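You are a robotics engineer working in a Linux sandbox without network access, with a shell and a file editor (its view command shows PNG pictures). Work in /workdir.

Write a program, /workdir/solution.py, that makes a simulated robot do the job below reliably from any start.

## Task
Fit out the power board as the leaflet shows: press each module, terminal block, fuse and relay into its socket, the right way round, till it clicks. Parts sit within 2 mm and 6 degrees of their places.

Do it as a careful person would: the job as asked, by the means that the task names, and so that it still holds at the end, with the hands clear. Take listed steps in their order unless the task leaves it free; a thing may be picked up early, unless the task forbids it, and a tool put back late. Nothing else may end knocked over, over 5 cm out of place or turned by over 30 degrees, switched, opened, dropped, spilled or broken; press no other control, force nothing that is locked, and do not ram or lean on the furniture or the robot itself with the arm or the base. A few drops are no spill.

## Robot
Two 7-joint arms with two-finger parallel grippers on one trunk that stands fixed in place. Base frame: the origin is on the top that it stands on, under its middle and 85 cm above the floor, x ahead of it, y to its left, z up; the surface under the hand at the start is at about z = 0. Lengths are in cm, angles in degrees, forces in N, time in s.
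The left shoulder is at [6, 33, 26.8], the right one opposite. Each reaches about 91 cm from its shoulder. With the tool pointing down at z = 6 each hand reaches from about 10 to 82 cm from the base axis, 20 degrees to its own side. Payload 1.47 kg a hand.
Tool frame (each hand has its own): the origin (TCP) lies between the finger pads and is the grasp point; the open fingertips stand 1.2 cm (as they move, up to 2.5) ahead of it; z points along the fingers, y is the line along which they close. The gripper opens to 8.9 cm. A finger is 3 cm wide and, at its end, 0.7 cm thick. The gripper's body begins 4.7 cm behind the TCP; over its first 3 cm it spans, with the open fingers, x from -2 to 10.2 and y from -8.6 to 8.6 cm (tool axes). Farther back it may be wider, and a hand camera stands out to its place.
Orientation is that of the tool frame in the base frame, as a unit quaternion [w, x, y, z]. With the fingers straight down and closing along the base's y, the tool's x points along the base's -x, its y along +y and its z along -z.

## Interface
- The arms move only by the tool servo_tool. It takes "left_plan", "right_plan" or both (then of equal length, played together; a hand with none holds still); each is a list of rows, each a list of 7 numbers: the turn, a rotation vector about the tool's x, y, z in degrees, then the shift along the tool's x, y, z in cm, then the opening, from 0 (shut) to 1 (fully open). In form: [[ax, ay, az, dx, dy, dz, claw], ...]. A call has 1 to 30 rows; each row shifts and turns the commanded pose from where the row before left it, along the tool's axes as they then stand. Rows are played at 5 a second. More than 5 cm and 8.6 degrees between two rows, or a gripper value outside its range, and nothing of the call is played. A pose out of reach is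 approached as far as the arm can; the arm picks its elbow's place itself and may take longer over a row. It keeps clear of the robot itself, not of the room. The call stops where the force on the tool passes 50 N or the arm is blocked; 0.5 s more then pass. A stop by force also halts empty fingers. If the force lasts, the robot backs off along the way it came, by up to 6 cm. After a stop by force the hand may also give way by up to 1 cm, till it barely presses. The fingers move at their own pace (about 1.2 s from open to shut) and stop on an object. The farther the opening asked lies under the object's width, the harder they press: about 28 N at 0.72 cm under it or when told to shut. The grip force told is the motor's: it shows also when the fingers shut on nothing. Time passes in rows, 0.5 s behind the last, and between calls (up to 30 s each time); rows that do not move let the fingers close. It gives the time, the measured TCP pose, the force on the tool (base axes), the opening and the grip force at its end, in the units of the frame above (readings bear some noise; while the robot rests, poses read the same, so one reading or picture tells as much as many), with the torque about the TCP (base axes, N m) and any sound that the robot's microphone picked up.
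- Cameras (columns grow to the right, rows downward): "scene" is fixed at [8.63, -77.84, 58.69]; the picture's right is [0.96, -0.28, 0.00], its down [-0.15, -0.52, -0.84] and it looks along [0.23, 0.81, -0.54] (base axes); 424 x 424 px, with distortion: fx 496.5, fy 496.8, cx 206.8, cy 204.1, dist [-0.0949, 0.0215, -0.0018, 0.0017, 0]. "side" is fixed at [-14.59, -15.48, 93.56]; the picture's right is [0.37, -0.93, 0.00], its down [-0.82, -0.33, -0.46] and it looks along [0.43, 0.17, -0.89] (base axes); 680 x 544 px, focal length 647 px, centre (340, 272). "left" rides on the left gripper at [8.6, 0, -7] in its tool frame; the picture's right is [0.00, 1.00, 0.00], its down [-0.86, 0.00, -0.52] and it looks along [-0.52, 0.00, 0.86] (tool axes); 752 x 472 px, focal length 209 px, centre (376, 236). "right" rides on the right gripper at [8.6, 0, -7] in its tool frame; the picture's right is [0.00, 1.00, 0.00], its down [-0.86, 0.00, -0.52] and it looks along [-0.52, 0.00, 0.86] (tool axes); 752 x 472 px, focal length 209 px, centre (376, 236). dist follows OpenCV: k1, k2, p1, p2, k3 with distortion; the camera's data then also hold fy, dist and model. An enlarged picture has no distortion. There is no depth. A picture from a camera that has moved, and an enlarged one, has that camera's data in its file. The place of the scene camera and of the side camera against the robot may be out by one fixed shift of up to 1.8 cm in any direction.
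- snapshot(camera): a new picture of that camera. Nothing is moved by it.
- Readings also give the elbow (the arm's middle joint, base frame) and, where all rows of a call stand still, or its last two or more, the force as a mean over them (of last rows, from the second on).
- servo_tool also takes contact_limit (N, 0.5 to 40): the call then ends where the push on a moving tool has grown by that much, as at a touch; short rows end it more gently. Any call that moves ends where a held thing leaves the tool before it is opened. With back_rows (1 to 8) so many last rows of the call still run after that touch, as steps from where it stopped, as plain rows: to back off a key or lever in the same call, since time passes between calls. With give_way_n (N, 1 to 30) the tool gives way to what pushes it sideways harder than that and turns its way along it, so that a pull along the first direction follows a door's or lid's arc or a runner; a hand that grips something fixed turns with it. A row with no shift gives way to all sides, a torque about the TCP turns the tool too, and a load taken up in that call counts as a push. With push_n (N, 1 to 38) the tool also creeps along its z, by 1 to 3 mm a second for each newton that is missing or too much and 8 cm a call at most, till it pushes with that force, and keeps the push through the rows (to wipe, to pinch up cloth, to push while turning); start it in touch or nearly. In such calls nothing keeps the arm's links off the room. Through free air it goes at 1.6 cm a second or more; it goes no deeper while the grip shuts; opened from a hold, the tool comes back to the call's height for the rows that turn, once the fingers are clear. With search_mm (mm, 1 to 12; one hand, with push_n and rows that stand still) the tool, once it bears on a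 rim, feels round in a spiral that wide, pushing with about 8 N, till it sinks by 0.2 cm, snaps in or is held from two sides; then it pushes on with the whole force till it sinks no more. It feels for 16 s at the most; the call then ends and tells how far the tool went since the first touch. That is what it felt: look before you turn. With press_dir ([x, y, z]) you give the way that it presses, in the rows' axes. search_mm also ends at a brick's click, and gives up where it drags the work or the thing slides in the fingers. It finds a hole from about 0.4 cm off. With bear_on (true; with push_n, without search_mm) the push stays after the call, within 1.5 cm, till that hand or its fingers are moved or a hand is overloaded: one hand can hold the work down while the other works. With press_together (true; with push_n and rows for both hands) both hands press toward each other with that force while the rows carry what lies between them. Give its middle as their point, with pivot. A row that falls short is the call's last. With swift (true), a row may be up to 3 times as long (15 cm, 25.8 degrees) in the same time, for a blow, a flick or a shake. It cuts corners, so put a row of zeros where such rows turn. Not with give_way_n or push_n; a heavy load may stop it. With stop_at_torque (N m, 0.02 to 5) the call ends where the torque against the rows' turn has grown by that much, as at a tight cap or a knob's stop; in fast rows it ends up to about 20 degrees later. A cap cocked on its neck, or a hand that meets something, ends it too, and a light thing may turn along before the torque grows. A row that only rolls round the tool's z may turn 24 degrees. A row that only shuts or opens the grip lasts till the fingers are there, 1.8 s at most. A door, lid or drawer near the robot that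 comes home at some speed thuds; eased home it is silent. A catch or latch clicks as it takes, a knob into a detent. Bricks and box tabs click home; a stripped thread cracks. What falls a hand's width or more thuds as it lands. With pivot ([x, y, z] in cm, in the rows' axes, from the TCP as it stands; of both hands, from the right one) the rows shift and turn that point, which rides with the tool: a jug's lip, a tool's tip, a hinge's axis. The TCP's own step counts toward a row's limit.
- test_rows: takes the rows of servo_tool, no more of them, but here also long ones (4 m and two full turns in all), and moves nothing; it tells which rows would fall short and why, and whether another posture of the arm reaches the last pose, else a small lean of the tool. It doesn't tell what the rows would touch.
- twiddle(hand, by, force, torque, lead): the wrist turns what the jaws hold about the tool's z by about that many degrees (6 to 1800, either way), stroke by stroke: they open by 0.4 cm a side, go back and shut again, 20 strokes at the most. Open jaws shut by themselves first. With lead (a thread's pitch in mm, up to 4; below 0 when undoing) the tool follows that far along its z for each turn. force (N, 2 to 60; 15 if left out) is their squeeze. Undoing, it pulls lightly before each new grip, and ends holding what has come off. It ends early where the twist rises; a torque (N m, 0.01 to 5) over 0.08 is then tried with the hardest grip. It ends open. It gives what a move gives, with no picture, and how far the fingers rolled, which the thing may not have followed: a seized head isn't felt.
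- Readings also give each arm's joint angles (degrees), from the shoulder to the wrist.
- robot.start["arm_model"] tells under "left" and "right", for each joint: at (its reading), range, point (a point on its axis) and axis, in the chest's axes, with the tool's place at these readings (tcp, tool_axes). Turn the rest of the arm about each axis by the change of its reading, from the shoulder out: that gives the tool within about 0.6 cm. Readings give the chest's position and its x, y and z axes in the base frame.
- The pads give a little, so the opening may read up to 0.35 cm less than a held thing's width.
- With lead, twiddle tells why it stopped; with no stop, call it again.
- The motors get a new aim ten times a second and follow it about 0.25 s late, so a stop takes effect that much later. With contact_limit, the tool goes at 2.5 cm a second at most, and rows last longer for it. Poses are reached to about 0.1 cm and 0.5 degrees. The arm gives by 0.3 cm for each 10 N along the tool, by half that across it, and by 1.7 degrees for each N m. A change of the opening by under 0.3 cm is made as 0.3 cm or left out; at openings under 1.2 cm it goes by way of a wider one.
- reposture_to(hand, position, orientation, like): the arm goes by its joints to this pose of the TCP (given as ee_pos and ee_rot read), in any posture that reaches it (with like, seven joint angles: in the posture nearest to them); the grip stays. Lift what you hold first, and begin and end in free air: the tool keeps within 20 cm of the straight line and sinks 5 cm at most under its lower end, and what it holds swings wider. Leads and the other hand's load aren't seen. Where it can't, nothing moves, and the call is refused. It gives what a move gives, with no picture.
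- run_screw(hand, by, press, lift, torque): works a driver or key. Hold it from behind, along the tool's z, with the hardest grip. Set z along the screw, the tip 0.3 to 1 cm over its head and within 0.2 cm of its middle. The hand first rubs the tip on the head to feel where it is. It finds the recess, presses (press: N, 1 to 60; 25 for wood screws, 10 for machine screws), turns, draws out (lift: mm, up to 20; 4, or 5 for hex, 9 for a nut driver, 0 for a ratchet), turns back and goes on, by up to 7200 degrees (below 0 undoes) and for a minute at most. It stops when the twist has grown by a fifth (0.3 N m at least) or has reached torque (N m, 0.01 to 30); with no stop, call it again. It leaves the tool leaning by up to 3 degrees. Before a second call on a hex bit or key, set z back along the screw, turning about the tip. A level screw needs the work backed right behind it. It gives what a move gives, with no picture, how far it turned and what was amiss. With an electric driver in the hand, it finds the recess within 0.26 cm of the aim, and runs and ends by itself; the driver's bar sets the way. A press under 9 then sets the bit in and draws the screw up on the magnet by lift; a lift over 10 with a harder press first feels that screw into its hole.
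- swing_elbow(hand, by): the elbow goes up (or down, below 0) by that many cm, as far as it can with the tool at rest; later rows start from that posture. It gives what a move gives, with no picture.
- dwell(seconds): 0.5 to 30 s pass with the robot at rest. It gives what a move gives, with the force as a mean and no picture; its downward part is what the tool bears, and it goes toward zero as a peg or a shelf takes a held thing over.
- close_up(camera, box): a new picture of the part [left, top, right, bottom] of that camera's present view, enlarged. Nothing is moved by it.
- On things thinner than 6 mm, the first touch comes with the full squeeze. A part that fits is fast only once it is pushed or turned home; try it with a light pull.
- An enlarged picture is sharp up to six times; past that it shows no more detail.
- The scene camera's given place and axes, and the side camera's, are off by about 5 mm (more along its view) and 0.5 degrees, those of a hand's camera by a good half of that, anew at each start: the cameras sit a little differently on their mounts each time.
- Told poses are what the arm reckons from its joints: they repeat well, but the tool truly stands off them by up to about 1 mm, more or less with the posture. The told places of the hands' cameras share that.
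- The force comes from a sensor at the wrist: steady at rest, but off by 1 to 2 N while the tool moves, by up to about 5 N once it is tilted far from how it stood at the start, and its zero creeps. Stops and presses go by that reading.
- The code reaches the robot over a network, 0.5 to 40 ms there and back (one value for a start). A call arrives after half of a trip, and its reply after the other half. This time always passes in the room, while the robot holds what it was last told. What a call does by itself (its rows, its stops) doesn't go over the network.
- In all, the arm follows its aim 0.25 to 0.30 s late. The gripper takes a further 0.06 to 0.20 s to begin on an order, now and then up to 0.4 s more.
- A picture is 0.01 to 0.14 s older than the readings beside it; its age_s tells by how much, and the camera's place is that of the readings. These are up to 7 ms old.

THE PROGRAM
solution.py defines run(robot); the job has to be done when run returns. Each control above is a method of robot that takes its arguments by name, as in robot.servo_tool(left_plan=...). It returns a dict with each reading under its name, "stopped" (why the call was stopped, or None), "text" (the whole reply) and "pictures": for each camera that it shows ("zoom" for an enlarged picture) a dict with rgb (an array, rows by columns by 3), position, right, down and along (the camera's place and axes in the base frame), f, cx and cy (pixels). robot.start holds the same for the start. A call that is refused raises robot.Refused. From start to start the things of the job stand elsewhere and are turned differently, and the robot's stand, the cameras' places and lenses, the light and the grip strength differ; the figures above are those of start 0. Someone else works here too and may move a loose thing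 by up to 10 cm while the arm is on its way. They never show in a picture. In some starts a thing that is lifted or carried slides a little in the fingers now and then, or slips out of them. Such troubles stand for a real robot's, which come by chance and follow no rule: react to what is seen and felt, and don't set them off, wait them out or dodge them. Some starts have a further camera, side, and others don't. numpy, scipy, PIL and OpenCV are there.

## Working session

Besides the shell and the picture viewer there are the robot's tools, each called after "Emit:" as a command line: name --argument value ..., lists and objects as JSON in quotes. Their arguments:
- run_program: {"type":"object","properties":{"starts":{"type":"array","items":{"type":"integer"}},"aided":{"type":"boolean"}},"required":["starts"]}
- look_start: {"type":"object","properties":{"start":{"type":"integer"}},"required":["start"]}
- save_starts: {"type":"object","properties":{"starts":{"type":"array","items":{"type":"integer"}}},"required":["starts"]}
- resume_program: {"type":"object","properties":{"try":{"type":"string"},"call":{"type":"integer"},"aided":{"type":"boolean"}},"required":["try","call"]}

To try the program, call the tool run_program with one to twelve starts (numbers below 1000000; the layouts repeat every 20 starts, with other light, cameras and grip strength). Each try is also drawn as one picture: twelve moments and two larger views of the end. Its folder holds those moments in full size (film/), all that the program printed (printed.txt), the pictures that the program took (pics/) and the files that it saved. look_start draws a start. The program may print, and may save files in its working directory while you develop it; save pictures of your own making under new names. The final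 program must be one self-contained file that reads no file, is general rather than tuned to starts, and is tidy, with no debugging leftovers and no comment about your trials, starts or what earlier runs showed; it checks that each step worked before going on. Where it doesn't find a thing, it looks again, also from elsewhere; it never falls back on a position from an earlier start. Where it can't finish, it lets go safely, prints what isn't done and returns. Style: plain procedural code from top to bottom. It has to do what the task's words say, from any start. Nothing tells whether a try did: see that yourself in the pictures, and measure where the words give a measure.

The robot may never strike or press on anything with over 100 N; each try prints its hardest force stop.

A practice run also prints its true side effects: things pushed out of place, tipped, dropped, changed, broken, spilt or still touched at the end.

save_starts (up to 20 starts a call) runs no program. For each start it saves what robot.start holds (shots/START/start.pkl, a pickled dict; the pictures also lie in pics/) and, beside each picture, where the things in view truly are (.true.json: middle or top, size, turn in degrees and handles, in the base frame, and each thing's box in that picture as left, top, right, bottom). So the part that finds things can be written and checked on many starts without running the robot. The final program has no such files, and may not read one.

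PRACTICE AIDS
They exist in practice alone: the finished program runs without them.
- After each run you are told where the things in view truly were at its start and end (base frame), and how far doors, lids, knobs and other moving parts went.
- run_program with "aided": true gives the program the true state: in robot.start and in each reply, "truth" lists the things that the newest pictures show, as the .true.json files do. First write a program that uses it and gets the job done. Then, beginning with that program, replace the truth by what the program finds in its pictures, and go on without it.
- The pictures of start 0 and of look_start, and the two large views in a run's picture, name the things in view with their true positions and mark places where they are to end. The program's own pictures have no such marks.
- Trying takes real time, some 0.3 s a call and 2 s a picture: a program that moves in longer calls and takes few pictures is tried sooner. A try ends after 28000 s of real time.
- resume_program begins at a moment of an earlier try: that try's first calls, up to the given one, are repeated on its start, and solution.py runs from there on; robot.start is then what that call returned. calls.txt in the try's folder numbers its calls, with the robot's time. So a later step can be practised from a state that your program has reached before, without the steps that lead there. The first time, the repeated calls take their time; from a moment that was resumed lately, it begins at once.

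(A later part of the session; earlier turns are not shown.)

```bash
cd /workdir && cat src/h_search.py src/i_find.py
```

```text
# ---------------------------------------------------------------- working out a part's pose from pictures

MAP_SCALE, MAP_HALF, BINS = 24, 4.5, 12
MAP_SIZE = int(2 * MAP_HALF * MAP_SCALE)
SQUARE_TURNS = Rotation.create_group("O").as_matrix()
SIGHTS = np.array([[np.cos(2.39996 * k) * np.sqrt(1 - z * z), np.sin(2.39996 * k) * np.sqrt(1 - z * z), z]
                   for k, z in enumerate(np.linspace(-0.997, 0.997, 300))])


def describe(name, blocks, paint, handles, cut, top, overlap=0.0):
    """All that is known beforehand about one kind of part.

    handles are the boxes by which it can be gripped, each with the axis that the fingers close along. When it passes from
    hand to hand, the second hand gets what is above the height cut. top is the height at which it is pressed from above.
    overlap is how far the fingertips can reach down beside its socket.
    """
    model = build_model(blocks)
    low, high = model.low.min(0), model.high.max(0)
    corners = np.array([[(b.low, b.high)[side][axis] for axis, side in enumerate(sides)]
                        for b in blocks for sides in itertools.product((0, 1), repeat=3)])
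    hull, middle, body = ConvexHull(corners), (low + high) / 2, (model.low[0] + model.high[0]) / 2
    normals, offsets = hull.equations[:, :3], hull.equations[:, 3]
    feet = body - normals * (normals @ body + offsets)[:, None]
    return Record(name=name, blocks=blocks, model=model, solids=solids_of(blocks), paint=paint, middle=middle, body=body, pins=-low[2],
                  corners=corners[hull.vertices], radius=np.linalg.norm(corners - middle, axis=1).max(), templates=None,
                  rests_on=normals[(feet @ normals.T + offsets).max(1) < 1e-3], handles=handles, cut=cut, top=top, overlap=overlap,
                  either_way="fuse" in name)


def paint_evidence(image):
    """For each pixel and paint, from -1 to 1, how much the pixel's colour speaks for that paint rather than for the bench."""
    tint, level = chroma(image), image.mean(-1)
    strength = np.linalg.norm(tint, axis=-1)
    shade = np.log((level + 6) / (np.percentile(level, 70) + 6))
    plain = np.clip(1.6 - strength / 0.2, -1, 0)
    layers = []
    for name, colour in PAINTS.items():
        wanted = chroma(np.array(colour, float))
        if name in ("black", "hole"):
            layers.append(np.clip(-0.5 - 0.8 * shade, -0.5, 0.5) + plain)
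        elif name == "white":
            layers.append(np.clip(0.6 + shade, -1, 0.4) + plain)
        elif np.linalg.norm(wanted) < 0.1:
            layers.append(plain)
        else:
            along = tint @ unit(wanted)
            astray = np.sqrt(np.maximum(strength ** 2 - along ** 2, 0))
            layers.append(np.clip((along - 1.3 * astray) / np.linalg.norm(wanted) * 5 - (2.5 if name == "yellow" else 1.6), -1, 1))
    return np.array(layers, np.float32)


def edge_evidence(image):
    """For each pixel and direction, from 0 to 1, how clearly an edge runs that way."""
    logged = np.log(image + 8)
    dx, dy = (cv2.Sobel(logged, cv2.CV_32F, k, 1 - k, scale=1 / 8) for k in (1, 0))
    angles = np.arange(BINS, dtype=np.float32) * np.pi / BINS
    slopes = np.array([abs(dy * np.cos(a) - dx * np.sin(a)).max(-1) for a in angles])
    steepest = slopes.max(0) + 1e-6
    return steepest ** 2 / (steepest ** 2 + max(0.03, 3 * np.median(steepest)) ** 2) * (slopes / steepest) ** 10


def evidence_about(view, target):
    """A view turned to face target, with its evidence for edges and paints in three degrees of sharpness."""
    origin = view.eye[:3, 3]
    distance, ahead = np.linalg.norm(target - origin), unit(target - origin)
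    right = unit(np.cross(view.eye[:3, 1], ahead))
    lens = Record(eye=pose(np.array([right, np.cross(ahead, right), ahead]).T, origin), f=MAP_SCALE * distance,
                  centre=np.full(2, MAP_SIZE / 2), view=view)
    steps = np.arange(2 * MAP_SIZE) / 2 - 0.25
    points = origin + distance * rays(lens, np.stack(np.meshgrid(steps, steps), -1))
    lens.image = cv2.resize(sample(view.image, project(view, points)[0]), (MAP_SIZE, MAP_SIZE), interpolation=cv2.INTER_AREA)
    edges, paints = edge_evidence(lens.image), paint_evidence(lens.image)
    lens.maps = []
    for slack in (5, 2, 0.8):
        disc = cv2.getStructuringElement(cv2.MORPH_ELLIPSE, (2 * int(slack) + 1,) * 2)
        spread = np.array([cv2.GaussianBlur(cv2.dilate(layer, disc), (0, 0), 0.7 * slack) for layer in edges])
        blurred = np.array([cv2.GaussianBlur(layer, (0, 0), 0.6 * slack) for layer in paints])
        maps = np.concatenate([spread - 0.25 - 0.5 * spread.mean(0), blurred])
        maps[:, [0, -1]] = maps[:, :, [0, -1]] = -0.3
        lens.maps.append(maps.astype(np.float32))
    return lens


def template(kind, eye, count=None):
    """Points on a part as seen from eye: place, way along the edge (none inside a face), paint and weight."""
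    point, along, _, inner, _ = silhouette(kind.model, eye)
    ahead = unit(kind.middle - eye)
    length = 0.12 * np.linalg.norm(np.cross(along, ahead), axis=1) * np.where(inner == PAINT_INDEX["gold"], 0.3, 1)
    right = unit(np.cross(ahead, [0.3, 0.5, 0.8]))
    steps = np.linspace(-kind.radius, kind.radius, 26 if count else 60)
    sight = kind.middle - eye + (steps[:, None, None] * right + steps[:, None] * np.cross(ahead, right)).reshape(-1, 3)
    box, reach = first_hit(kind.model, eye, sight)
    met = box >= 0
    area = np.full(met.sum(), (steps[1] - steps[0]) ** 2 * 1.4)
    rows = [np.c_[point, along, inner, length], np.c_[eye + sight[met] * reach[met, None], 0 * sight[met], kind.model.paint[box[met]], area]]
    if count:
        for k, some in enumerate(rows):
            total = some[:, 7].cumsum()
            rows[k] = some[np.searchsorted(total, (np.arange(count) + 0.5) / count * total[-1])]
            rows[k][:, 7] = total[-1] / count
    return np.concatenate(rows).astype(np.float32)


def match(lens, sharpness, rows, turns, origins):
    """What each template row adds to the score, for many poses at once."""
    axes = (turns.transpose(0, 2, 1) @ lens.eye[:3, :3]).astype(np.float32)
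    q = rows[..., :3] @ axes + ((origins - lens.eye[:3, 3]) @ lens.eye[:3, :3]).astype(np.float32)[:, None]
    way = rows[..., 3:6] @ axes
    column, row = (np.clip(np.float32(lens.f) * q[..., k] / q[..., 2] + (MAP_SIZE / 2 + 0.5), 0, MAP_SIZE - 1).astype(np.int32) for k in (0, 1))
    direction = (np.arctan2(way[..., 1], way[..., 0]) * (BINS / np.pi) + (BINS + 0.5)).astype(np.int32) % BINS
    layer = np.where(rows[..., 3:6].any(-1), direction, BINS + rows[..., 6].astype(np.int32))
    return lens.maps[sharpness].ravel()[(layer * MAP_SIZE + row) * MAP_SIZE + column] * rows[..., 7]


def rough_scores(kind, lenses, sharpness, turns, middles):
    if kind.templates is None:
        kind.templates = np.array([template(kind, kind.middle + 22 * sight, 40) for sight in SIGHTS])
    scores = np.zeros(len(turns))
    for first in range(0, len(turns), 1000):
        some = slice(first, first + 1000)
        for lens in lenses:
            sight = np.einsum("nj,njk->nk", lens.eye[:3, 3] - middles[some], turns[some])
            rows = kind.templates[(sight @ SIGHTS.T).argmax(1)]
            scores[some] += match(lens, sharpness, rows, turns[some], middles[some] - turns[some] @ kind.middle).sum(1)
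    return scores


def shown_rows(kind, lens, T):
    rows = template(kind, carry(inverse(T), lens.eye[:3, 3]))
    return rows[~hidden(lens.view, carry(T, rows[:, :3]))]


def exact_score(kind, lens, T):
    """How well a view bears out a pose: in all, by the edges alone, and the length of those edges."""
    rows = shown_rows(kind, lens, T)
    gains, edges = match(lens, 2, rows[None], T[None, :3, :3], T[None, :3, 3])[0], rows[:, 3:6].any(1)
    return gains.sum(), gains[edges].sum(), rows[edges, 7].sum()


def ground(cell, points):
    """The height of whatever a loose part would lie on at these points."""
    above = carry(inverse(cell.board), points * [1, 1, 0] + [0, 0, 20])
    return 20 - first_hit(GROUND, above, np.broadcast_to([0, 0, -1.0], above.shape))[1]


def climb(cell, kind, lenses, turns, middles):
    """Improves many guesses side by side, dropping the poorer ones as the evidence gets sharper."""
    for sharpness, keep, angle, step in ((0, 400, 10, 0.2), (0, 250, 8, 0.15), (0, 150, 6, 0.12), (1, 100, 5, 0.09), (1, 60, 4, 0.07),
                                         (1, 40, 3, 0.05), (1, 40, 2, 0.03)):
        best = np.argsort(-rough_scores(kind, lenses, sharpness, turns, middles))[:keep]
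        shake = cell.random.normal(size=(len(best), 16, 6)) * (np.arange(16) > 0)[:, None] * cell.random.uniform(0.3, 1.3, (len(best), 16, 1))
        turns = Rotation.from_rotvec(shake[..., :3].reshape(-1, 3) * angle, degrees=True).as_matrix() @ turns[best].repeat(16, 0)
        middles = middles[best].repeat(16, 0) + shake[..., 3:].reshape(-1, 3) * step
        scores = rough_scores(kind, lenses, sharpness, turns, middles).reshape(-1, 16)
        best = (scores.argmax(1) + 16 * np.arange(len(scores)))[np.argsort(-scores.max(1))]
        turns, middles = turns[best], middles[best]
    return [pose(rot, middle - rot @ kind.middle) for rot, middle in zip(turns, middles)]


def alike(kind, A, B):
    distance, angle = apart(A @ shift(*kind.middle), B @ shift(*kind.middle))
    return distance < 0.4 and (angle < 20 or kind.either_way and apart(A @ turn(z=180), B)[1] < 20)


def aligned(kind, view, T):
    """The view shifted by the little that its arm's reading is off, so that it shows the part at T."""
    seen, _ = fit_pose(kind.model, T, [view], (0.03, 0.03, 0.03, 0, 0, 0), (0.12, 0.08, 0.05, 0.03))
    return Record(**{**vars(view), "eye": shift(*T[:3, 3] - seen[:3, 3]) @ view.eye})


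def pose_in(cell, kind, views, target, radius):
    """The likeliest pose of a part that lies within radius of target, how well it fits, and its lead over other poses."""
    lenses = [evidence_about(view, target) for view in views]
    count = int(8000 + 8000 * radius ** 2)
    lying = np.concatenate([[np.eye(3)] * 12, SQUARE_TURNS])[cell.random.integers(36, size=count)]
    lying[::4] = Rotation.random(len(lying[::4]), random_state=cell.random).as_matrix()
    turns = about_z(cell.random.uniform(0, 360, count)) @ lying
    middles = target + cell.random.uniform(-radius, radius, (count, 3))
    middles[:, 2] = ground(cell, middles) - (turns[:, 2] @ (kind.corners - kind.middle).T).min(1)
    return best_of(cell, kind, views, lenses, distinct(kind, climb(cell, kind, lenses, turns, middles), 3))


def best_of(cell, kind, views, lenses, guesses):
    """Weighs the guesses, and the first one's look-alikes, against each other."""
    twins = [guesses[0] @ shift(*kind.body) @ pose(rot) @ shift(*-kind.body) for rot in SQUARE_TURNS]
    rivals = np.array(twins + guesses)
    rivals = distinct(kind, climb(cell, kind, lenses, rivals[:, :3, :3], rivals[:, :3, :3] @ kind.middle + rivals[:, :3, 3]), 5)
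    depth = 0.2 if len(views) > 1 else 0.03
    fits = []
    for T in rivals:
        if len(views) > 1 and not fits:
            views = [aligned(kind, view, T) for view in views]
            lenses = [evidence_about(view, carry(T, kind.middle)) for view in views]
        T = fit_pose(kind.model, T, views, (0.2, 0.2, depth, 6, 6, 6))[0]
        fits.append((*np.sum([exact_score(kind, lens, T) for lens in lenses], axis=0), T))
    score, by_edges, length, best = max(fits, key=lambda fit: fit[0])
    second = max([other for other, _, _, T in fits if not alike(kind, T, best)], default=0)
    return Record(kind=kind, pose=best, score=score, lead=score - second, merit=min(by_edges, score) / max(length, 4 * len(views)))


def track(cell, kind, views, T, spread, axes=np.eye(3)):
    """Finds a part again close to T, and tells how well the last view shows it there.

    spread is how far the part may have shifted along the axes and turned about them. It counts as having stayed unless
    another pose is clearly better.
    """
    frame, spread, x = pose(axes, carry(T, kind.middle)), np.array(spread, float), np.zeros(6)
    lenses = [evidence_about(view, frame[:3, 3]) for view in views]
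    for sharpness, narrowing in ((0, 1.3), (0, 0.7), (1, 0.5), (1, 0.25), (2, 0.12), (2, 0.06)):
        tries = x + cell.random.normal(size=(500, 6)) * spread * narrowing * (np.arange(500) > 0)[:, None]
        turns = Rotation.from_rotvec(tries[:, 3:] @ axes.T, degrees=True).as_matrix() @ T[:3, :3]
        origins = frame[:3, 3] + tries[:, :3] @ axes.T - turns @ kind.middle
        scores = sum(match(lens, sharpness, shown_rows(kind, lens, nudged(T, x, frame))[None], turns, origins).sum(1) for lens in lenses)
        x = tries[(scores - 0.06 * ((tries / (spread + 1e-9)) ** 2).sum(1)).argmax()]
    fits = []
    for start in (np.zeros(6), x):
        terms = [(kind.model, view, lambda x: nudged(T, x, frame)) for view in views]
        found = nudged(T, fit_edges(terms, start, np.minimum(spread, [0.03] * 3 + [1] * 3), (0.06, 0.04, 0.03, 0.015))[0], frame)
        scores = np.array([exact_score(kind, lens, found) for lens in lenses])
        fits.append((scores[:, 0].sum(), found, scores[-1, 1] / max(scores[-1, 2], 2)))
    stayed, shifted = fits
    return (shifted if shifted[0] > stayed[0] + 0.3 + 0.12 * abs(stayed[0]) else stayed)[1:]


def distinct(kind, poses, count):
    kept = []
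    for T in poses:
        if len(kept) < count and not any(alike(kind, T, other) for other in kept):
            kept.append(T)
    return kept


GROUND = build_model([block(150, 150, (-9, TABLE), "bench", edges=False), block(9.1, 25, (-9, MAT_TOP), "bench", edges=False),
                      block(about(-4.8, 0.3), about(17.8, 6.3), (-9, FOAM_TOP - 0.65), "bench", edges=False),
                      block(5.9, 9.2, (-9, 0), "bench")], 3)
COVER = build_model([block(9.0, 24.9, (-9, MAT_TOP - 0.15), "bench"), block(about(-4.8, 0.75), about(17.8, 6.25), (-9, FOAM_TOP - 0.05), "bench")], 9)
CONTROLLER = describe("controller module", controller_blocks(), "blue",
                      [(1, block(1.9, 0.905, (0, 0.41), None)), (0, block((-2.07, 2.15), 0.9, (0.25, 0.45), None))], -0.1, 0.525, 0.18)
DRIVER = describe("driver module", driver_blocks(), "purple",
                  [(0, block(0.455, 0.45, (0.5, 1.4), None)), (1, block(0.455, 0.45, (0.5, 1.4), None)),
                   (0, block(1.185, 0.785, (0.25, 0.41), None)), (1, block(1.0, 0.785, (0.2, 0.41), None))], 0.82, 1.4)
TERMINALS = {poles: describe(f"{size} terminal block", terminal_blocks(poles), "green",
                             [(axis, terminal_blocks(poles)[0]) for axis in (0, 1)], 0.6, 1.21) for poles, size in ((4, "large"), (2, "small"))}
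FUSES = {colour: describe(f"{colour} blade fuse", fuse_blocks(colour), colour,
                          [(0, block(0.25, 0.93, (0, 1.235), None)), (1, block(0.22, 0.93, (0, 1.235), None))], 0.78, 1.235) for colour in FUSE_SEATS}
RELAY = describe("plug-in relay", relay_blocks(), "black", [(axis, relay_blocks()[0]) for axis in (0, 1)], 1.3, 2.49)
KINDS = [CONTROLLER, DRIVER, *TERMINALS.values(), *FUSES.values(), RELAY]


def parts_list():
    """What goes where, in the leaflet's order."""
    places = [(CONTROLLER, CONTROLLER_SEAT), (DRIVER, DRIVER_SEAT)] + [(TERMINALS[poles], TERMINAL_SEATS[poles]) for poles in TERMINALS]
    places += [(FUSES[colour], seat) for colour, seat in FUSE_SEATS.items()] + [(RELAY, seat) for seat in RELAY_SEATS]
    return [Record(kind=kind, seat=shift(*seat), fitted=False) for kind, seat in places]


# ---------------------------------------------------------------- finding the parts

LOOK_ALIKES = {"black": ("hole",), "yellow": ("gold",)}


def patches(cell, view, paint):
    """Places where a picture from above shows a patch of this paint that is no part of the board or the bench."""
    image = cv2.resize(view.image, None, fx=1 / 3, fy=1 / 3, interpolation=cv2.INTER_AREA)
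    origin = view.eye[:3, 3]
    sight = rays(view, 3 * np.stack(np.meshgrid(*map(np.arange, image.shape[1::-1])), -1) + 1)
    scale = view.f / 3 / origin[2]
    known = np.full(image.shape[:2], -1)
    for model, T in [(BOARD, cell.board)] + [(part.kind.model, cell.board @ part.seat) for part in cell.parts if part.fitted]:
        box = first_hit(model, carry(inverse(T), origin), sight.reshape(-1, 3) @ T[:3, :3])[0].reshape(known.shape)
        known = np.where(box >= 0, model.paint[box], known)
    own = np.isin(known, [PAINT_INDEX[name] for name in (paint, *LOOK_ALIKES.get(paint, ()))])
    level = np.log(image.mean(-1) + 6)
    ring = [np.array([[1, 0, 3.2 * scale * np.cos(a)], [0, 1, 3.2 * scale * np.sin(a)]]) for a in np.arange(12) * np.pi / 6]
    around = np.sort([cv2.warpAffine(cv2.blur(level, (5, 5)), way, level.shape[::-1], borderMode=cv2.BORDER_REPLICATE) for way in ring], axis=0)
    if paint == "black":
        evidence = np.clip(around[4] - level - 0.2, 0, 2) ** 2 * (np.linalg.norm(chroma(image), axis=-1) < 0.3)
    else:
        evidence = np.clip(paint_evidence(image)[PAINT_INDEX[paint]] + 0.3, 0, 1)
    if paint == "green":
        evidence[(cv2.dilate((known >= 0).astype(np.uint8), np.ones((7, 7))) > 0) & (level < around[6] + 0.25)] = 0
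    evidence[cv2.dilate(own.astype(np.uint8), np.ones((5, 5))) > 0] = 0
    smooth = cv2.GaussianBlur(evidence.astype(np.float32), (0, 0), (1.0 if paint == "black" else 0.6) * scale)
    rows, columns = np.nonzero((smooth == cv2.dilate(smooth, np.ones((int(2.5 * scale) | 1,) * 2))) & (smooth > 0.07))
    found = []
    for row, column in sorted(zip(rows, columns), key=lambda place: -smooth[place]):
        way = sight[row, column] / sight[row, column, 2]
        place = origin + way * (1.5 - origin[2])
        place = origin + way * (ground(cell, place[None])[0] + (2.0 if paint == "black" else 0.7) - origin[2])
        line = np.c_[origin + way * (np.arange(3.5, 20)[:, None] - origin[2]), np.zeros(17)]
        if place[0] > -4 and gaps(line, np.concatenate([cell.bench, cell.stand])).min() > 0 and not hidden(view, place[None] + [0, 0, 0.5])[0]:
            found.append(place)
    return found[:5]


def middle_of(thing):
    return carry(thing.pose, thing.kind.middle)


def on_board(cell, place):
    x, y, _ = carry(inverse(cell.board), place)
    return abs(x) < 6.2 and abs(y) < 9.5


def bench_view(cell, arm, target, half):
    view = look(cell, arm, target, half)
    view.blockers.append((COVER, cell.board))
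    return view


def wanted(cell, kind):
    return sum(part.kind is kind and not part.fitted for part in cell.parts)


def rank(cell, thing):
    """The board is full of things that look like parts, so what seems to lie on it comes last."""
    return thing.score * (0.4 if on_board(cell, middle_of(thing)) else 1)


def scan(cell, y, yaw, kind_on_board=None):
    """Looks down on the strip of the bench about y and notes the loose parts there."""
    arm = cell.arms[int(y > 0)]
    park(cell, arm.other)
    upright = turn(z=arm.side * yaw) @ DOWN @ turn(y=8)
    if not visit(cell, arm, [shift(x, y, 35) @ upright @ shift(*-arm.mount[:3, 3]) for x in (13 + yaw / 20, 16, 19, 23)], worst=8):
        return
    settle(cell)
    found = [thing for thing in cell.loose if abs(middle_of(thing)[1] - y) > 12]
    for x in (10, cell.board[0, 3] + 2):
        view = bench_view(cell, arm, (x, y, 0), 11.5 if yaw % 180 == 0 else 15)
        for kind in KINDS:
            for place in patches(cell, view, kind.paint) if wanted(cell, kind) else ():
                if kind is kind_on_board or not on_board(cell, place):
                    found.append(pose_in(cell, kind, [view], place, 1.6 if kind is RELAY else 0.9))
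    cell.loose = []
    for thing in sorted(found, key=lambda thing: -rank(cell, thing)):
        room = [np.linalg.norm((middle_of(thing) - middle_of(other))[:2]) - 0.7 * max(thing.kind.radius, other.kind.radius) for other in cell.loose]
        if thing.score > 2 and thing.merit > 0.05 and min(room, default=1) > 0:
            cell.loose.append(thing)


def next_viewpoint(cell, target, sights, slant):
    """Takes a camera to where it sees target from a new side. Returns its arm, or None."""
    options = []
    for arm, bearing in itertools.product(cell.arms, range(0, 360, 30)):
        sight = (turn(z=bearing) @ turn(y=-slant))[:3, :3] @ [0, 0, -1]
        line = np.c_[target - sight * np.arange(4.0, 20)[:, None], np.zeros(16)]
        novelty = min([np.degrees(np.arccos(min(sight @ other, 1))) for other in sights], default=60)
        if novelty > 25 and gaps(line, np.concatenate([cell.bench, cell.stand])).min() > 1:
            poses = viewing_poses(arm, target, bearing, slant, 20)
            costs = [effort(arm, postures_for(arm, T), reading(cell, arm, "joint angles")).min(initial=99) for T in poses]
            options.append((min(costs) - 0.08 * min(novelty, 55) + 2 * (not parked(cell, arm.other)), arm, poses))
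    for _, arm, poses in sorted(options, key=lambda option: option[0])[:8]:
        park(cell, arm.other)
        if visit(cell, arm, poses, worst=8):
            settle(cell)
            return arm
    return None


def at_rest(cell, kind, T):
    """The pose with the small errors taken out that would have the part tilt on level ground, or float over it."""
    faces = kind.rests_on @ T[:3, :3].T
    tilt = np.degrees(np.cross(faces[faces[:, 2].argmin()], [0, 0, -1]))
    middle = shift(*carry(T, kind.middle))
    for guess in ([middle @ turn(*tilt) @ inverse(middle) @ T] if faces[:, 2].min() < -0.997 else []) + [T]:
        corners = carry(guess, kind.corners)
        afloat = corners[:, 2] - ground(cell, corners)
        if abs(afloat.min()) < 0.2 and (guess is T or (afloat < afloat.min() + 0.02).sum() > 2):
            return shift(z=-afloat.min()) @ guess
    return T


def inspect(cell, thing):
    """Looks at a loose part from several sides till it is plain what it is and how it lies. Returns that, or None."""
    cell.loose = [other for other in cell.loose if other is not thing]
    target, views, best = middle_of(thing), [], None
    for slant in (35, 35, 50, 55, 50):
        arm = next_viewpoint(cell, target, [unit(target - view.eye[:3, 3]) for view in views], slant)
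        if arm is None:
            continue
        views.append(bench_view(cell, arm, target, thing.kind.radius + 1.8))
        if len(views) > 1:
            best = max((pose_in(cell, kind, views, target, 0.9) for kind in KINDS if kind.paint == thing.kind.paint and wanted(cell, kind)),
                       key=lambda found: found.score)
            if best.merit < 0.1 or best.lead > 2:
                break
    if best is None or best.merit < 0.2:
        return None
    best.pose, best.score = at_rest(cell, best.kind, best.pose), best.score / len(views)
    cell.loose.append(best)
    return best


def find(cell, kind, y):
    """Finds a loose part of this kind, looking first about y. Returns it with its pose."""
    middle = cell.board[1, 3]
    strips = sorted(middle + np.array([-30, -11, 11, 30]), key=lambda strip: abs(strip - y))
    plan = [(y, 0, None)] + [(strip, 0, None) for strip in strips if abs(strip - y) > 4] + [(middle, 0, kind)]
    plan += [(middle + offset, 90, kind) for offset in (0, -20, 20, -38, 38)]
    tried = []
    for strip in [None] + plan:
        if strip:
            scan(cell, *strip)
        for thing in sorted([thing for thing in cell.loose if thing.kind.paint == kind.paint],
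                            key=lambda thing: (thing.kind is not kind, -rank(cell, thing)))[:3]:
            doubtful = thing.kind is not kind or thing.score < 4
            if not (doubtful and strip in [None] + plan[:4]) and all(np.linalg.norm(middle_of(thing) - place) > 1.5 for place in tried):
                tried += [middle_of(thing)] if strip else []
                found = inspect(cell, thing)
                if found and found.kind is kind:
                    return found
    return None
```

```bash
cd /workdir && cat src/j_plan.py src/k_handle.py
```

```text
# ---------------------------------------------------------------- choosing grips

LEANS = (0, 3, -3, 8, -8, 15, -15, 25, -25, 35, -35, 45, -45)


def reach_along(origins, direction, solids):
    """How far parallel rays get before they meet one of the solids."""
    axes, half = solids[:, :9].reshape(-1, 3, 3), solids[:, 12:15] + solids[:, 15:]
    local = (origins @ axes.transpose(1, 0, 2).reshape(3, -1)).reshape(len(origins), -1, 3) - np.einsum("nj,njk->nk", solids[:, 9:12], axes)
    slope = direction @ axes
    slope = np.where(abs(slope) < 1e-9, 1e-9, slope)
    a, b = (-half - local) / slope, (half - local) / slope
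    near, far = np.minimum(a, b).max(-1), np.maximum(a, b).min(-1)
    return np.where((near <= far) & (far > 0), near, np.inf).min(1)


def grips_along(kind, handle, frame, obstacles, play):
    """The best grips on a handle with the tool turned as frame, in the part's frame. Each goes as deep as the obstacles allow."""
    low, high = np.array(handle.low), np.array(handle.high)
    closing = abs(frame[:3, 1]) > 0.5
    width = (high - low)[closing][0]
    spans = [[0.0] if shut else np.linspace(-0.5, 0.5, 17)[1::2] * size for shut, size in zip(closing, high - low)]
    face = np.array(list(itertools.product(*spans))) @ frame[:3, :3]
    frame = pose(frame[:3, :3], (low + high) / 2)
    xs = np.arange(-90, 91) * 0.05

    def room(lanes, half_width):
        starts = np.array(list(itertools.product(xs, np.outer([1, -1], width / 2 + lanes).ravel(), [-6.0])))
        depths = reach_along(carry(frame, starts), frame[:3, 2], obstacles).reshape(len(xs), -1).min(1) - 6
        return minimum_filter1d(depths, 2 * half_width + 1)

    limit = np.minimum(room(np.linspace(0.05, play + 0.82, 6), 32), room(np.linspace(play + 1, play + 1.5, 3), 20) + 0.55)
    tips = np.minimum(limit, min(face[:, 2].max() + 0.5, face[:, 2].min() + 2.0))
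    inside = np.minimum(tips[:, None] - 0.1 - face[:, 2], 1.5 - abs(face[:, 0] - xs[:, None]))
    hold = np.clip(inside / 0.4, 0, 1).mean(1) * np.prod((high - low)[~closing])
    firmness = hold / (hold + 0.12) - 0.01 * abs(xs) - 0.05 * (play < 0.5)
    best = [k for k in np.argsort(-firmness) if firmness[k] > 0.07]
    best = best[:1] + [k for k in best if abs(k - best[0]) > 10][:1]
    return [Record(pose=frame @ shift(xs[k], 0, tips[k] - fingertip(width)), width=width, opening=max(width + 2 * play, 1.3),
                   firmness=firmness[k]) for k in best]


def grips_on(kind, toward, obstacles, leans, handles):
    """Grips that come from about the direction toward; all in the part's frame."""
    obstacles = np.concatenate([obstacles, kind.solids])
    close = [gaps(np.array([[*kind.middle, 0]]), solid[None], 9)[0] < 7 and solid[15] < 2 for solid in obstacles]
    found = []
    for (axis, handle), lean in itertools.product(handles, leans):
        closing = np.eye(3)[axis]
        if abs(toward @ closing) < 0.7:
            approach = unit(toward - toward @ closing * closing)
            frame = pose(np.array([np.cross(closing, approach), closing, approach]).T) @ turn(y=lean)
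            for play in (0.6, 0.25):
                found += grips_along(kind, handle, frame, obstacles[close], play)
    found += [Record(**{**vars(grip), "pose": grip.pose @ turn(z=180)}) for grip in found]
    return sorted(found, key=lambda grip: -grip.firmness + 0.1 * (1 - grip.pose[:3, 2] @ toward))


def fixed_solids(cell):
    return np.concatenate([cell.bench] + [placed(cell.board @ part.seat, part.kind.solids) for part in cell.parts if part.fitted])


def solids_around(cell, thing):
    """Everything on the bench but thing."""
    others = [placed(other.pose, other.kind.solids) for other in cell.loose
              if other is not thing and other.score > 4 and not on_board(cell, middle_of(other))]
    return np.concatenate([fixed_solids(cell)] + others)


def backed_off(T):
    """The place on the tool's line of approach where it is clear of all that lies on the bench."""
    return T @ shift(z=-7.5 / max(-T[2, 2], 0.6))


def cost_at(cell, arm, T, opening, solids):
    """How awkward it is for an arm to bring its hand in to T, and the posture that it does it in."""
    shape, limits = hand_shape(round(opening, 1)), np.concatenate([solids, cell.stand, arm.other.at_rest])
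    postures = postures_for(arm, T)
    postures = postures[awkwardness(arm, postures) < 9]
    if not len(postures):
        return np.inf, None
    room = min(gaps(moved(T @ shift(z=-back), shape.body), limits).min() for back in (0, 4, 8))
    if room < 0.4 or gaps(moved(T, shape.tips), cell.stand).min() < 0.3:
        return np.inf, None
    clearance = arm_gaps(arm, postures, limits)
    costs = awkwardness(arm, postures) + np.where(clearance > TRAVEL_GAP, 0.6 * (4 - clearance), np.inf)
    failures = sum(who is arm and np.all(np.less(apart(T, where), (3, 20))) for who, where in cell.failed)
    return costs.min() + 1.5 * max(0, 2 - room) + 6 * failures, postures[costs.argmin()]


def seats_of(cell, part):
    """The poses in which a part sits right: a fuse goes in either way round."""
    return [cell.board @ part.seat @ turn(z=yaw) for yaw in ((0, 180) if part.kind.either_way else (0,))]


def cost_of_fitting(cell, arm, part, grip):
    return min(cost_at(cell, arm, seat @ grip.pose, grip.opening, fixed_solids(cell))[0] for seat in seats_of(cell, part))


def socket_solids(cell, part):
    """What the fingers meet around a part's socket, in the part's frame."""
    return placed(inverse(cell.board @ part.seat @ shift(z=part.kind.overlap - 0.1)), fixed_solids(cell))


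def pickups(cell, thing, grips, count):
    """The handiest ways for either arm to take these grips on a loose part, the best first."""
    solids, found = solids_around(cell, thing), []
    for grip in grips[:150]:
        T = thing.pose @ grip.pose
        if len(found) < count and T[2, 2] < -0.6:
            for arm in cell.arms:
                cost, posture = cost_at(cell, arm, T, grip.opening, solids)
                if cost < np.inf:
                    cost += 4 * (1 + T[2, 2]) - 30 * grip.firmness
                    found.append(Record(arm=arm, grip=grip, posture=posture, cost=cost, taking=None))
    return sorted(found, key=lambda pickup: pickup.cost)


def plan_direct(cell, part, thing):
    """One hand takes the part so that it can also put it in."""
    obstacles = np.concatenate([placed(inverse(thing.pose), solids_around(cell, thing)), socket_solids(cell, part)])
    grips = grips_on(part.kind, np.array([0, 0, -1.0]), obstacles, (0, 10, -10, 20, -20, 30, -30), part.kind.handles)
    for grip in grips:
        grip.firmness -= 1.5 * (1 + grip.pose[2, 2])
    options = pickups(cell, thing, sorted([grip for grip in grips if grip.firmness > 0.25], key=lambda grip: -grip.firmness), 16)
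    for option in options:
        option.cost += cost_of_fitting(cell, option.arm, part, option.grip)
    return min((option for option in options if option.cost < np.inf), key=lambda option: option.cost, default=None)


def taking_grips(cell, part):
    """The grips with which the second hand takes a part over."""
    below = solids_of([block(9, 9, (-9, part.kind.cut), None)])
    grips = grips_on(part.kind, np.array([0, 0, -1.0]), np.concatenate([socket_solids(cell, part), below]), (0,), part.kind.handles)
    return [grip for grip in grips if grip.firmness > max(0.4, grips[0].firmness - 0.2) and abs(grip.pose[:2, 3]).max() < 0.1
            and grip.opening > grip.width + 1]


def finger_space(grip, margin):
    """The room that the fingers need to come in to a grip and to close, in the part's frame."""
    tip, blocks = max(fingertip(grip.width), fingertip(grip.opening)) + margin, []
    for side, (half, thick, back) in itertools.product((1, -1), ((1.6, 0.72, 0), (0.9, 1.4, 0.65))):
        blocks.append(block(half + margin, (side * grip.width / 2, side * (grip.opening / 2 + thick + margin)), (tip - 9, tip - back), None))
    return solids_of(blocks, grip.pose)


def plan_meeting(cell, giver, giving, taking):
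    """Where the part is to be held so that both arms get at it, and their postures there."""
    taker, arms, grips = giver.other, (giver, giver.other), (giving, taking)
    shapes = [hand_shape(round(grip.opening, 1)) for grip in grips]
    if min(gaps(moved(grips[k].pose, shapes[k].body), placed(grips[1 - k].pose, shapes[1 - k].solids)).min() for k in (0, 1)) < 0.4:
        return None
    across = unit(taking.pose[:3, 2] - giving.pose[:3, 2]) * giver.side
    up = -taking.pose[:3, 2] - giving.pose[:3, 2] + [1e-3, 2e-3, 0]
    up = unit(up - up @ across * across)
    level = pose(np.array([np.cross(across, up), across, up]))
    solids, options = surroundings(cell, giver, False), []
    for _ in range(250):
        place = cell.random.uniform((18, -22, 8), (40, 22, 26))
        T = shift(*place) @ turn(z=cell.random.uniform(-50, 50)) @ turn(*cell.random.uniform(-1, 1, 2) * (30, 45)) @ level
        if min(gaps(moved(T @ grip.pose, shape.coarse), solids).min() for grip, shape in zip(grips, shapes)) > 2:
            costs = [awkwardness(arm, postures_for(arm, T @ grip.pose @ shift(z=-3))).min(initial=99) for arm, grip in zip(arms, grips)]
            options.append((sum(costs) + 0.15 * place[2] + 1.5 * on_board(cell, place), T))
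    for cost, T in sorted(options, key=lambda option: option[0])[:8]:
        first, _ = free_postures(giver, T @ giving.pose, solids, np.zeros(7))
        if len(first):
            first = first[awkwardness(giver, first).argmin()]
            both = np.concatenate([solids, arm_solids(giver, first, giving.opening)])
            second = [free_postures(taker, T @ taking.pose @ shift(z=-back), both, np.zeros(7))[0] for back in (0, 7)]
            if cost < 22 and all(map(len, second)):
                return Record(pose=T, cost=cost, postures=(first, second[0][awkwardness(taker, second[0]).argmin()]))
    return None


def plan_handover(cell, part, thing, least_firmness):
    """One hand takes the part by its lower half, and the other takes it from there the right way up."""
    around, down, options = placed(inverse(thing.pose), solids_around(cell, thing)), -thing.pose[2, :3], []
    for taking in taking_grips(cell, part):
        grips = grips_on(part.kind, down, np.concatenate([around, finger_space(taking, 0.07)]), LEANS, part.kind.handles)
        for option in pickups(cell, thing, [grip for grip in grips if grip.firmness > least_firmness], 12):
            spread = np.degrees(np.arccos(np.clip(option.grip.pose[:3, 2] @ taking.pose[:3, 2], -1, 1)))
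            option.cost += cost_of_fitting(cell, option.arm.other, part, taking) - 15 * taking.firmness + 0.08 * max(0, spread - 100)
            option.taking = taking
            options.append(option)
    planned = []
    for option in sorted(options, key=lambda option: option.cost)[:14]:
        option.meeting = option.cost < np.inf and len(planned) < 4 and plan_meeting(cell, option.arm, option.grip, option.taking)
        planned += [option] if option.meeting else []
    return min(planned, key=lambda option: option.cost + option.meeting.cost, default=None)


def free_spots(cell, thing, near):
    """Level places on the bench with room for the fingers all round, those close to near first."""
    solids = np.concatenate([solids_around(cell, thing), cell.stand])
    disc = np.array([(x, y, 0.3, 0) for x in np.linspace(-3.6, 3.6, 9) for y in np.linspace(-3.6, 3.6, 9) if np.hypot(x, y) < 3.7])
    places = carry(cell.board, [(x, y, 0) for x in np.arange(-14, 5.0) for y in np.arange(-34, 35.0) if abs(y) > 11])
    places[:, 2] = ground(cell, places)
    spots = []
    for place in places[places[:, 0] > 17]:
        ring = disc + [*place, 0]
        if gaps(ring, solids).min() > 0.25 and np.ptp(ground(cell, ring[:, :3])) < 0.05:
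            headroom = gaps(np.array([[*place + [0, 0, 14], 0]]), solids, 11)[0]
            spots.append((np.linalg.norm(place[:2] - near[:2]) - 2.5 * headroom, place))
    return [place for _, place in sorted(spots, key=lambda spot: spot[0])]


def plan_any_grip(cell, thing):
    """A way to lift a part that lies awkwardly, so that it can be put down in the open."""
    kind = thing.kind
    handles = kind.handles + [(2, block(0.15, 0.73, (-kind.pins, kind.top), None))] * kind.either_way
    grips = grips_on(kind, -thing.pose[2, :3], placed(inverse(thing.pose), solids_around(cell, thing)), LEANS, handles)
    return next(iter(pickups(cell, thing, [grip for grip in grips if grip.firmness > 0.2], 12)), None)


def plan_push(cell, thing):
    """A stroke of the shut fingertips that pushes a part that cannot be gripped toward the open."""
    solids, strokes = np.concatenate([solids_around(cell, thing), cell.stand]), []
    body, tips = moved(thing.pose, balls_of(thing.kind.blocks, 0.35)), hand_shape(0.0).tips
    low, high, middle = body[:, 2].min(), body[:, 2].max(), middle_of(thing)
    for bearing in range(0, 360, 20):
        course = shift(*middle[:2]) @ turn(z=bearing)
        along, across, height = carry(inverse(course), body[:, :3]).T
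        slid = [body + [*course[:2, 0] * length, 0.1, 0] for length in (0.4, 1.0, 1.6, 2.2)]
        if gaps(np.array(slid), solids).min() < min(gaps(body + [0, 0, 0.1, 0], solids).min(), 0) - 0.02:
            continue
        ring = np.array([(*(course @ shift(2.2) @ turn(z=a) @ shift(r))[:2, 3], low + 0.3, 0) for a in range(0, 360, 30) for r in (1.5, 2.5)])
        openness = (gaps(ring, solids) > 0).mean()
        for (yaw, half_length, half_width), side, z in itertools.product(((90, 0.72, 1.6), (0, 1.6, 0.72)), (0, 0.6, -0.6, 1.5, -1.5),
                                                                         np.linspace(low + 0.1, high - 0.15, 5)):
            met = (abs(across - side) < half_width - 0.3) & (height > z + 0.1)
            if met.any():
                start = course @ shift(along[met].min() - half_length - 0.4, side, z + fingertip(0)) @ turn(z=yaw) @ DOWN
                path = [moved(shift(*course[:3, 0] * length) @ start, tips) for length in (0, 0.9, 1.8, 2.6)]
                if gaps(np.array(path), solids).min() > 0.05 and gaps(path[0], placed(thing.pose, thing.kind.solids)).min() > 0.15:
                    strokes.append((3 * openness + min(height[met].max() - z, 0.6) - 0.3 * abs(side), start, course[:3, 0] * 2.6))
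    options = []
    for worth, start, way in sorted(strokes, key=lambda stroke: -stroke[0])[:20]:
        for arm, T in itertools.product(cell.arms, (start, start @ turn(z=180))):
            cost, posture = cost_at(cell, arm, T, 0, solids)
            cost += cost_at(cell, arm, shift(*way) @ T, 0, solids)[0]
            options.append(Record(arm=arm, start=T, way=way, posture=posture, cost=cost - 10 * worth))
    return min((option for option in options if option.cost < np.inf), key=lambda option: option.cost, default=None)


# ---------------------------------------------------------------- picking up, putting down and passing from hand to hand

def held(cell, arm):
    return tool(cell, arm) @ arm.load.in_hand


def view_of(cell, arm, kind, T, covers=(), shadowless=False):
    """A close picture of the part at T, taken at rest."""
    settle(cell)
    view = bench_view(cell, arm, carry(T, kind.middle), kind.radius + 1.0)
    view.blockers += covers
    view.shadowless = shadowless
    return view


def close_in(cell, arm, kind, T, grip, covers=()):
    """Looks at the part, comes closer, looks again, and lines the open fingers up just short of it. Returns its pose."""
    views = []
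    short = fingertip(grip.width) - carry(inverse(grip.pose), kind.corners)[:, 2].min() + 0.5
    for last in (False, True):
        views.append(view_of(cell, arm, kind, T, covers, bool(covers)))
        T, merit = track(cell, kind, views, T, (0.2, 0.2, 0.2, 0, 0, 0))
        if merit < 0.15:
            raise Setback(f"the {kind.name} is no longer where it was")
        move(cell, arm, T @ grip.pose @ shift(z=-short - 0.4 * (not last)), 1.5, contact_limit=6)
    return T


def grasp(cell, arm, kind, T, grip):
    """Slides the fingers over the part and shuts them. A grip that reaches down to the bench goes by touch."""
    goal = T @ grip.pose
    tips = carry(goal, [(x, y * grip.opening / 2, fingertip(grip.width)) for x in (-1.6, 1.6) for y in (-1, 1)])
    by_touch = (tips[:, 2] - ground(cell, tips)).min() < 0.08
    stopped = glide(cell, arm, goal @ shift(z=-0.25 * by_touch), 0.3, contact_limit=3)
    if by_touch and not stopped:
        glide(cell, arm, goal @ shift(z=0.2), 0.05, contact_limit=2)
    if carry(inverse(goal), tool(cell, arm)[:3, 3])[2] < -0.3:
        raise Setback(f"the fingers met something on their way to the {kind.name}")
    set_fingers(cell, arm, grip.width - 0.75 if grip.width > 1.2 and grip.firmness < 0.6 else 0)
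    arm.load = Record(kind=kind, grip=grip, in_hand=between_pads(inverse(tool(cell, arm)) @ T, grip))
    check_width(cell, arm)


def between_pads(in_hand, grip):
    """The part's pose in the hand once the pads have squared and centred it."""
    off = in_hand @ grip.pose
    return shift(off[0, 3], 0, off[2, 3]) @ turn(y=turn_vector(off[:3, :3])[1]) @ inverse(grip.pose)


def check_width(cell, arm):
    if not abs(reading(cell, arm, "opening") - arm.load.grip.width) < 0.25:
        raise Setback(f"the {arm.load.kind.name} is not squarely between the fingers")


def check_hold(cell, arm):
    """Looks how the part sits in the hand, in case it has slid."""
    check_width(cell, arm)
    load = arm.load
    view = view_of(cell, arm, load.kind, held(cell, arm), shadowless=True)
    seen, merit = track(cell, load.kind, [view], view.tool @ load.in_hand, (0.2, 0.03, 0.3, 0.4, 6, 0.4), view.tool[:3, :3])
    if merit < 0.15:
        raise Setback(f"the {load.kind.name} has shifted in the fingers")
    load.in_hand = inverse(view.tool) @ seen
    return view


def approach(cell, arm, T, opening, posture):
    """Brings the hand onto its line of approach to T. A place that it sets out for again and again gets less favoured."""
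    park(cell, arm.other)
    set_fingers(cell, arm, opening)
    cell.failed.append((arm, T))
    if not visit(cell, arm, [backed_off(T)], posture):
        raise Setback(f"the {arm.name} arm finds no way to the part")


def pick_up(cell, thing, pickup):
    arm, grip = pickup.arm, pickup.grip
    approach(cell, arm, thing.pose @ grip.pose, grip.opening, pickup.posture)
    cell.loose = [other for other in cell.loose if other is not thing]
    grasp(cell, arm, thing.kind, close_in(cell, arm, thing.kind, thing.pose, grip), grip)
    lifted = shift(z=1.2) @ aim(cell, arm)
    move(cell, arm, lifted, 0.6)
    move(cell, arm, shift(z=-1.2) @ backed_off(lifted), 2.5)
    check_hold(cell, arm)


def open_and_leave(cell, arm, opening, distance):
    set_fingers(cell, arm, opening)
    arm.load = None
    move(cell, arm, aim(cell, arm) @ shift(z=-distance), 1.0, contact_limit=10)


def put_down(cell, arm):
    """Sets what the hand holds down in the open. Returns about how it lies then."""
    load, T = arm.load, tool(cell, arm)
    axes = pose(T[:3, :3]) if T[2, 2] < -0.7 else DOWN
    park(cell, arm.other)
    for place in free_spots(cell, None, T[:3, 3])[:30:5]:
        poses = []
        for yaw in range(0, 360, 30):
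            lying = turn(z=yaw) @ axes @ load.in_hand
            lowest = min(carry(lying, load.kind.corners)[:, 2].min(), moved(turn(z=yaw) @ axes, hand_shape(round(arm.opening, 1)).tips)[:, 2].min())
            goal = shift(*place - carry(lying, load.kind.middle) * [1, 1, 0] - [0, 0, lowest]) @ turn(z=yaw) @ axes
            if cost_at(cell, arm, goal, arm.opening, solids_around(cell, None))[0] < 8:
                poses.append(shift(z=7.5) @ goal)
        if visit(cell, arm, poses):
            if not glide(cell, arm, shift(z=-6.7) @ aim(cell, arm), 1.5, contact_limit=4):
                glide(cell, arm, shift(z=-1.2) @ aim(cell, arm), 0.08, contact_limit=2)
            thing = Record(kind=load.kind, pose=held(cell, arm), score=9)
            open_and_leave(cell, arm, max(arm.opening + 1.2, load.grip.opening), 8)
            cell.loose.append(thing)
            return thing
    raise Setback(f"the {arm.name} hand finds no place to put the {load.kind.name} down")


def push(cell, thing, stroke):
    arm = stroke.arm
    approach(cell, arm, stroke.start, 0, stroke.posture)
    seen, merit = track(cell, thing.kind, [view_of(cell, arm, thing.kind, thing.pose)], thing.pose, (0.1, 0.1, 0.02, 0, 0, 0))
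    start = shift(*(seen - thing.pose)[:3, 3]) @ stroke.start
    cell.loose = [other for other in cell.loose if other is not thing]
    move(cell, arm, start @ shift(z=-3), 1.5, contact_limit=6)
    glide(cell, arm, start, 0.25, contact_limit=3)
    glide(cell, arm, shift(*stroke.way) @ aim(cell, arm), 0.2, contact_limit=5)
    move(cell, arm, backed_off(shift(*-0.1 * stroke.way) @ aim(cell, arm)), 1.5)


def hand_over(cell, giver, plan):
    """The other hand takes the part with the grip that it is put in with."""
    taker, kind, taking, meeting = giver.other, giver.load.kind, plan.taking, plan.meeting
    set_fingers(cell, taker, taking.opening)
    if not visit(cell, giver, [meeting.pose @ inverse(giver.load.in_hand)], meeting.postures[0]):
        raise Setback(f"the {giver.name} arm finds no way to meet the other")
    if not visit(cell, taker, [held(cell, giver) @ taking.pose @ shift(z=-7)], meeting.postures[1]):
        raise Setback(f"the {taker.name} arm finds no way to meet the other")
    first = check_hold(cell, giver)
    covers = [(hand_shape(round(giver.opening, 1)).model, tool(cell, giver))]
    second = view_of(cell, taker, kind, held(cell, giver), covers, True)
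    seen, _ = track(cell, kind, [second], held(cell, giver), (0.15, 0.15, 0.15, 0, 0, 0))
    between_arms = shift(*(seen - held(cell, giver))[:3, 3])
    second.eye = inverse(between_arms) @ second.eye
    squared, _ = fit_pose(kind.model, held(cell, giver), [first, second], (0.03, 0.03, 0.03, 2, 2, 2), (0.08, 0.05, 0.03, 0.015))
    grasp(cell, taker, kind, close_in(cell, taker, kind, between_arms @ squared, taking, covers), taking)
    open_and_leave(cell, giver, giver.load.grip.opening, 7)
    check_hold(cell, taker)
    park(cell, giver)
```

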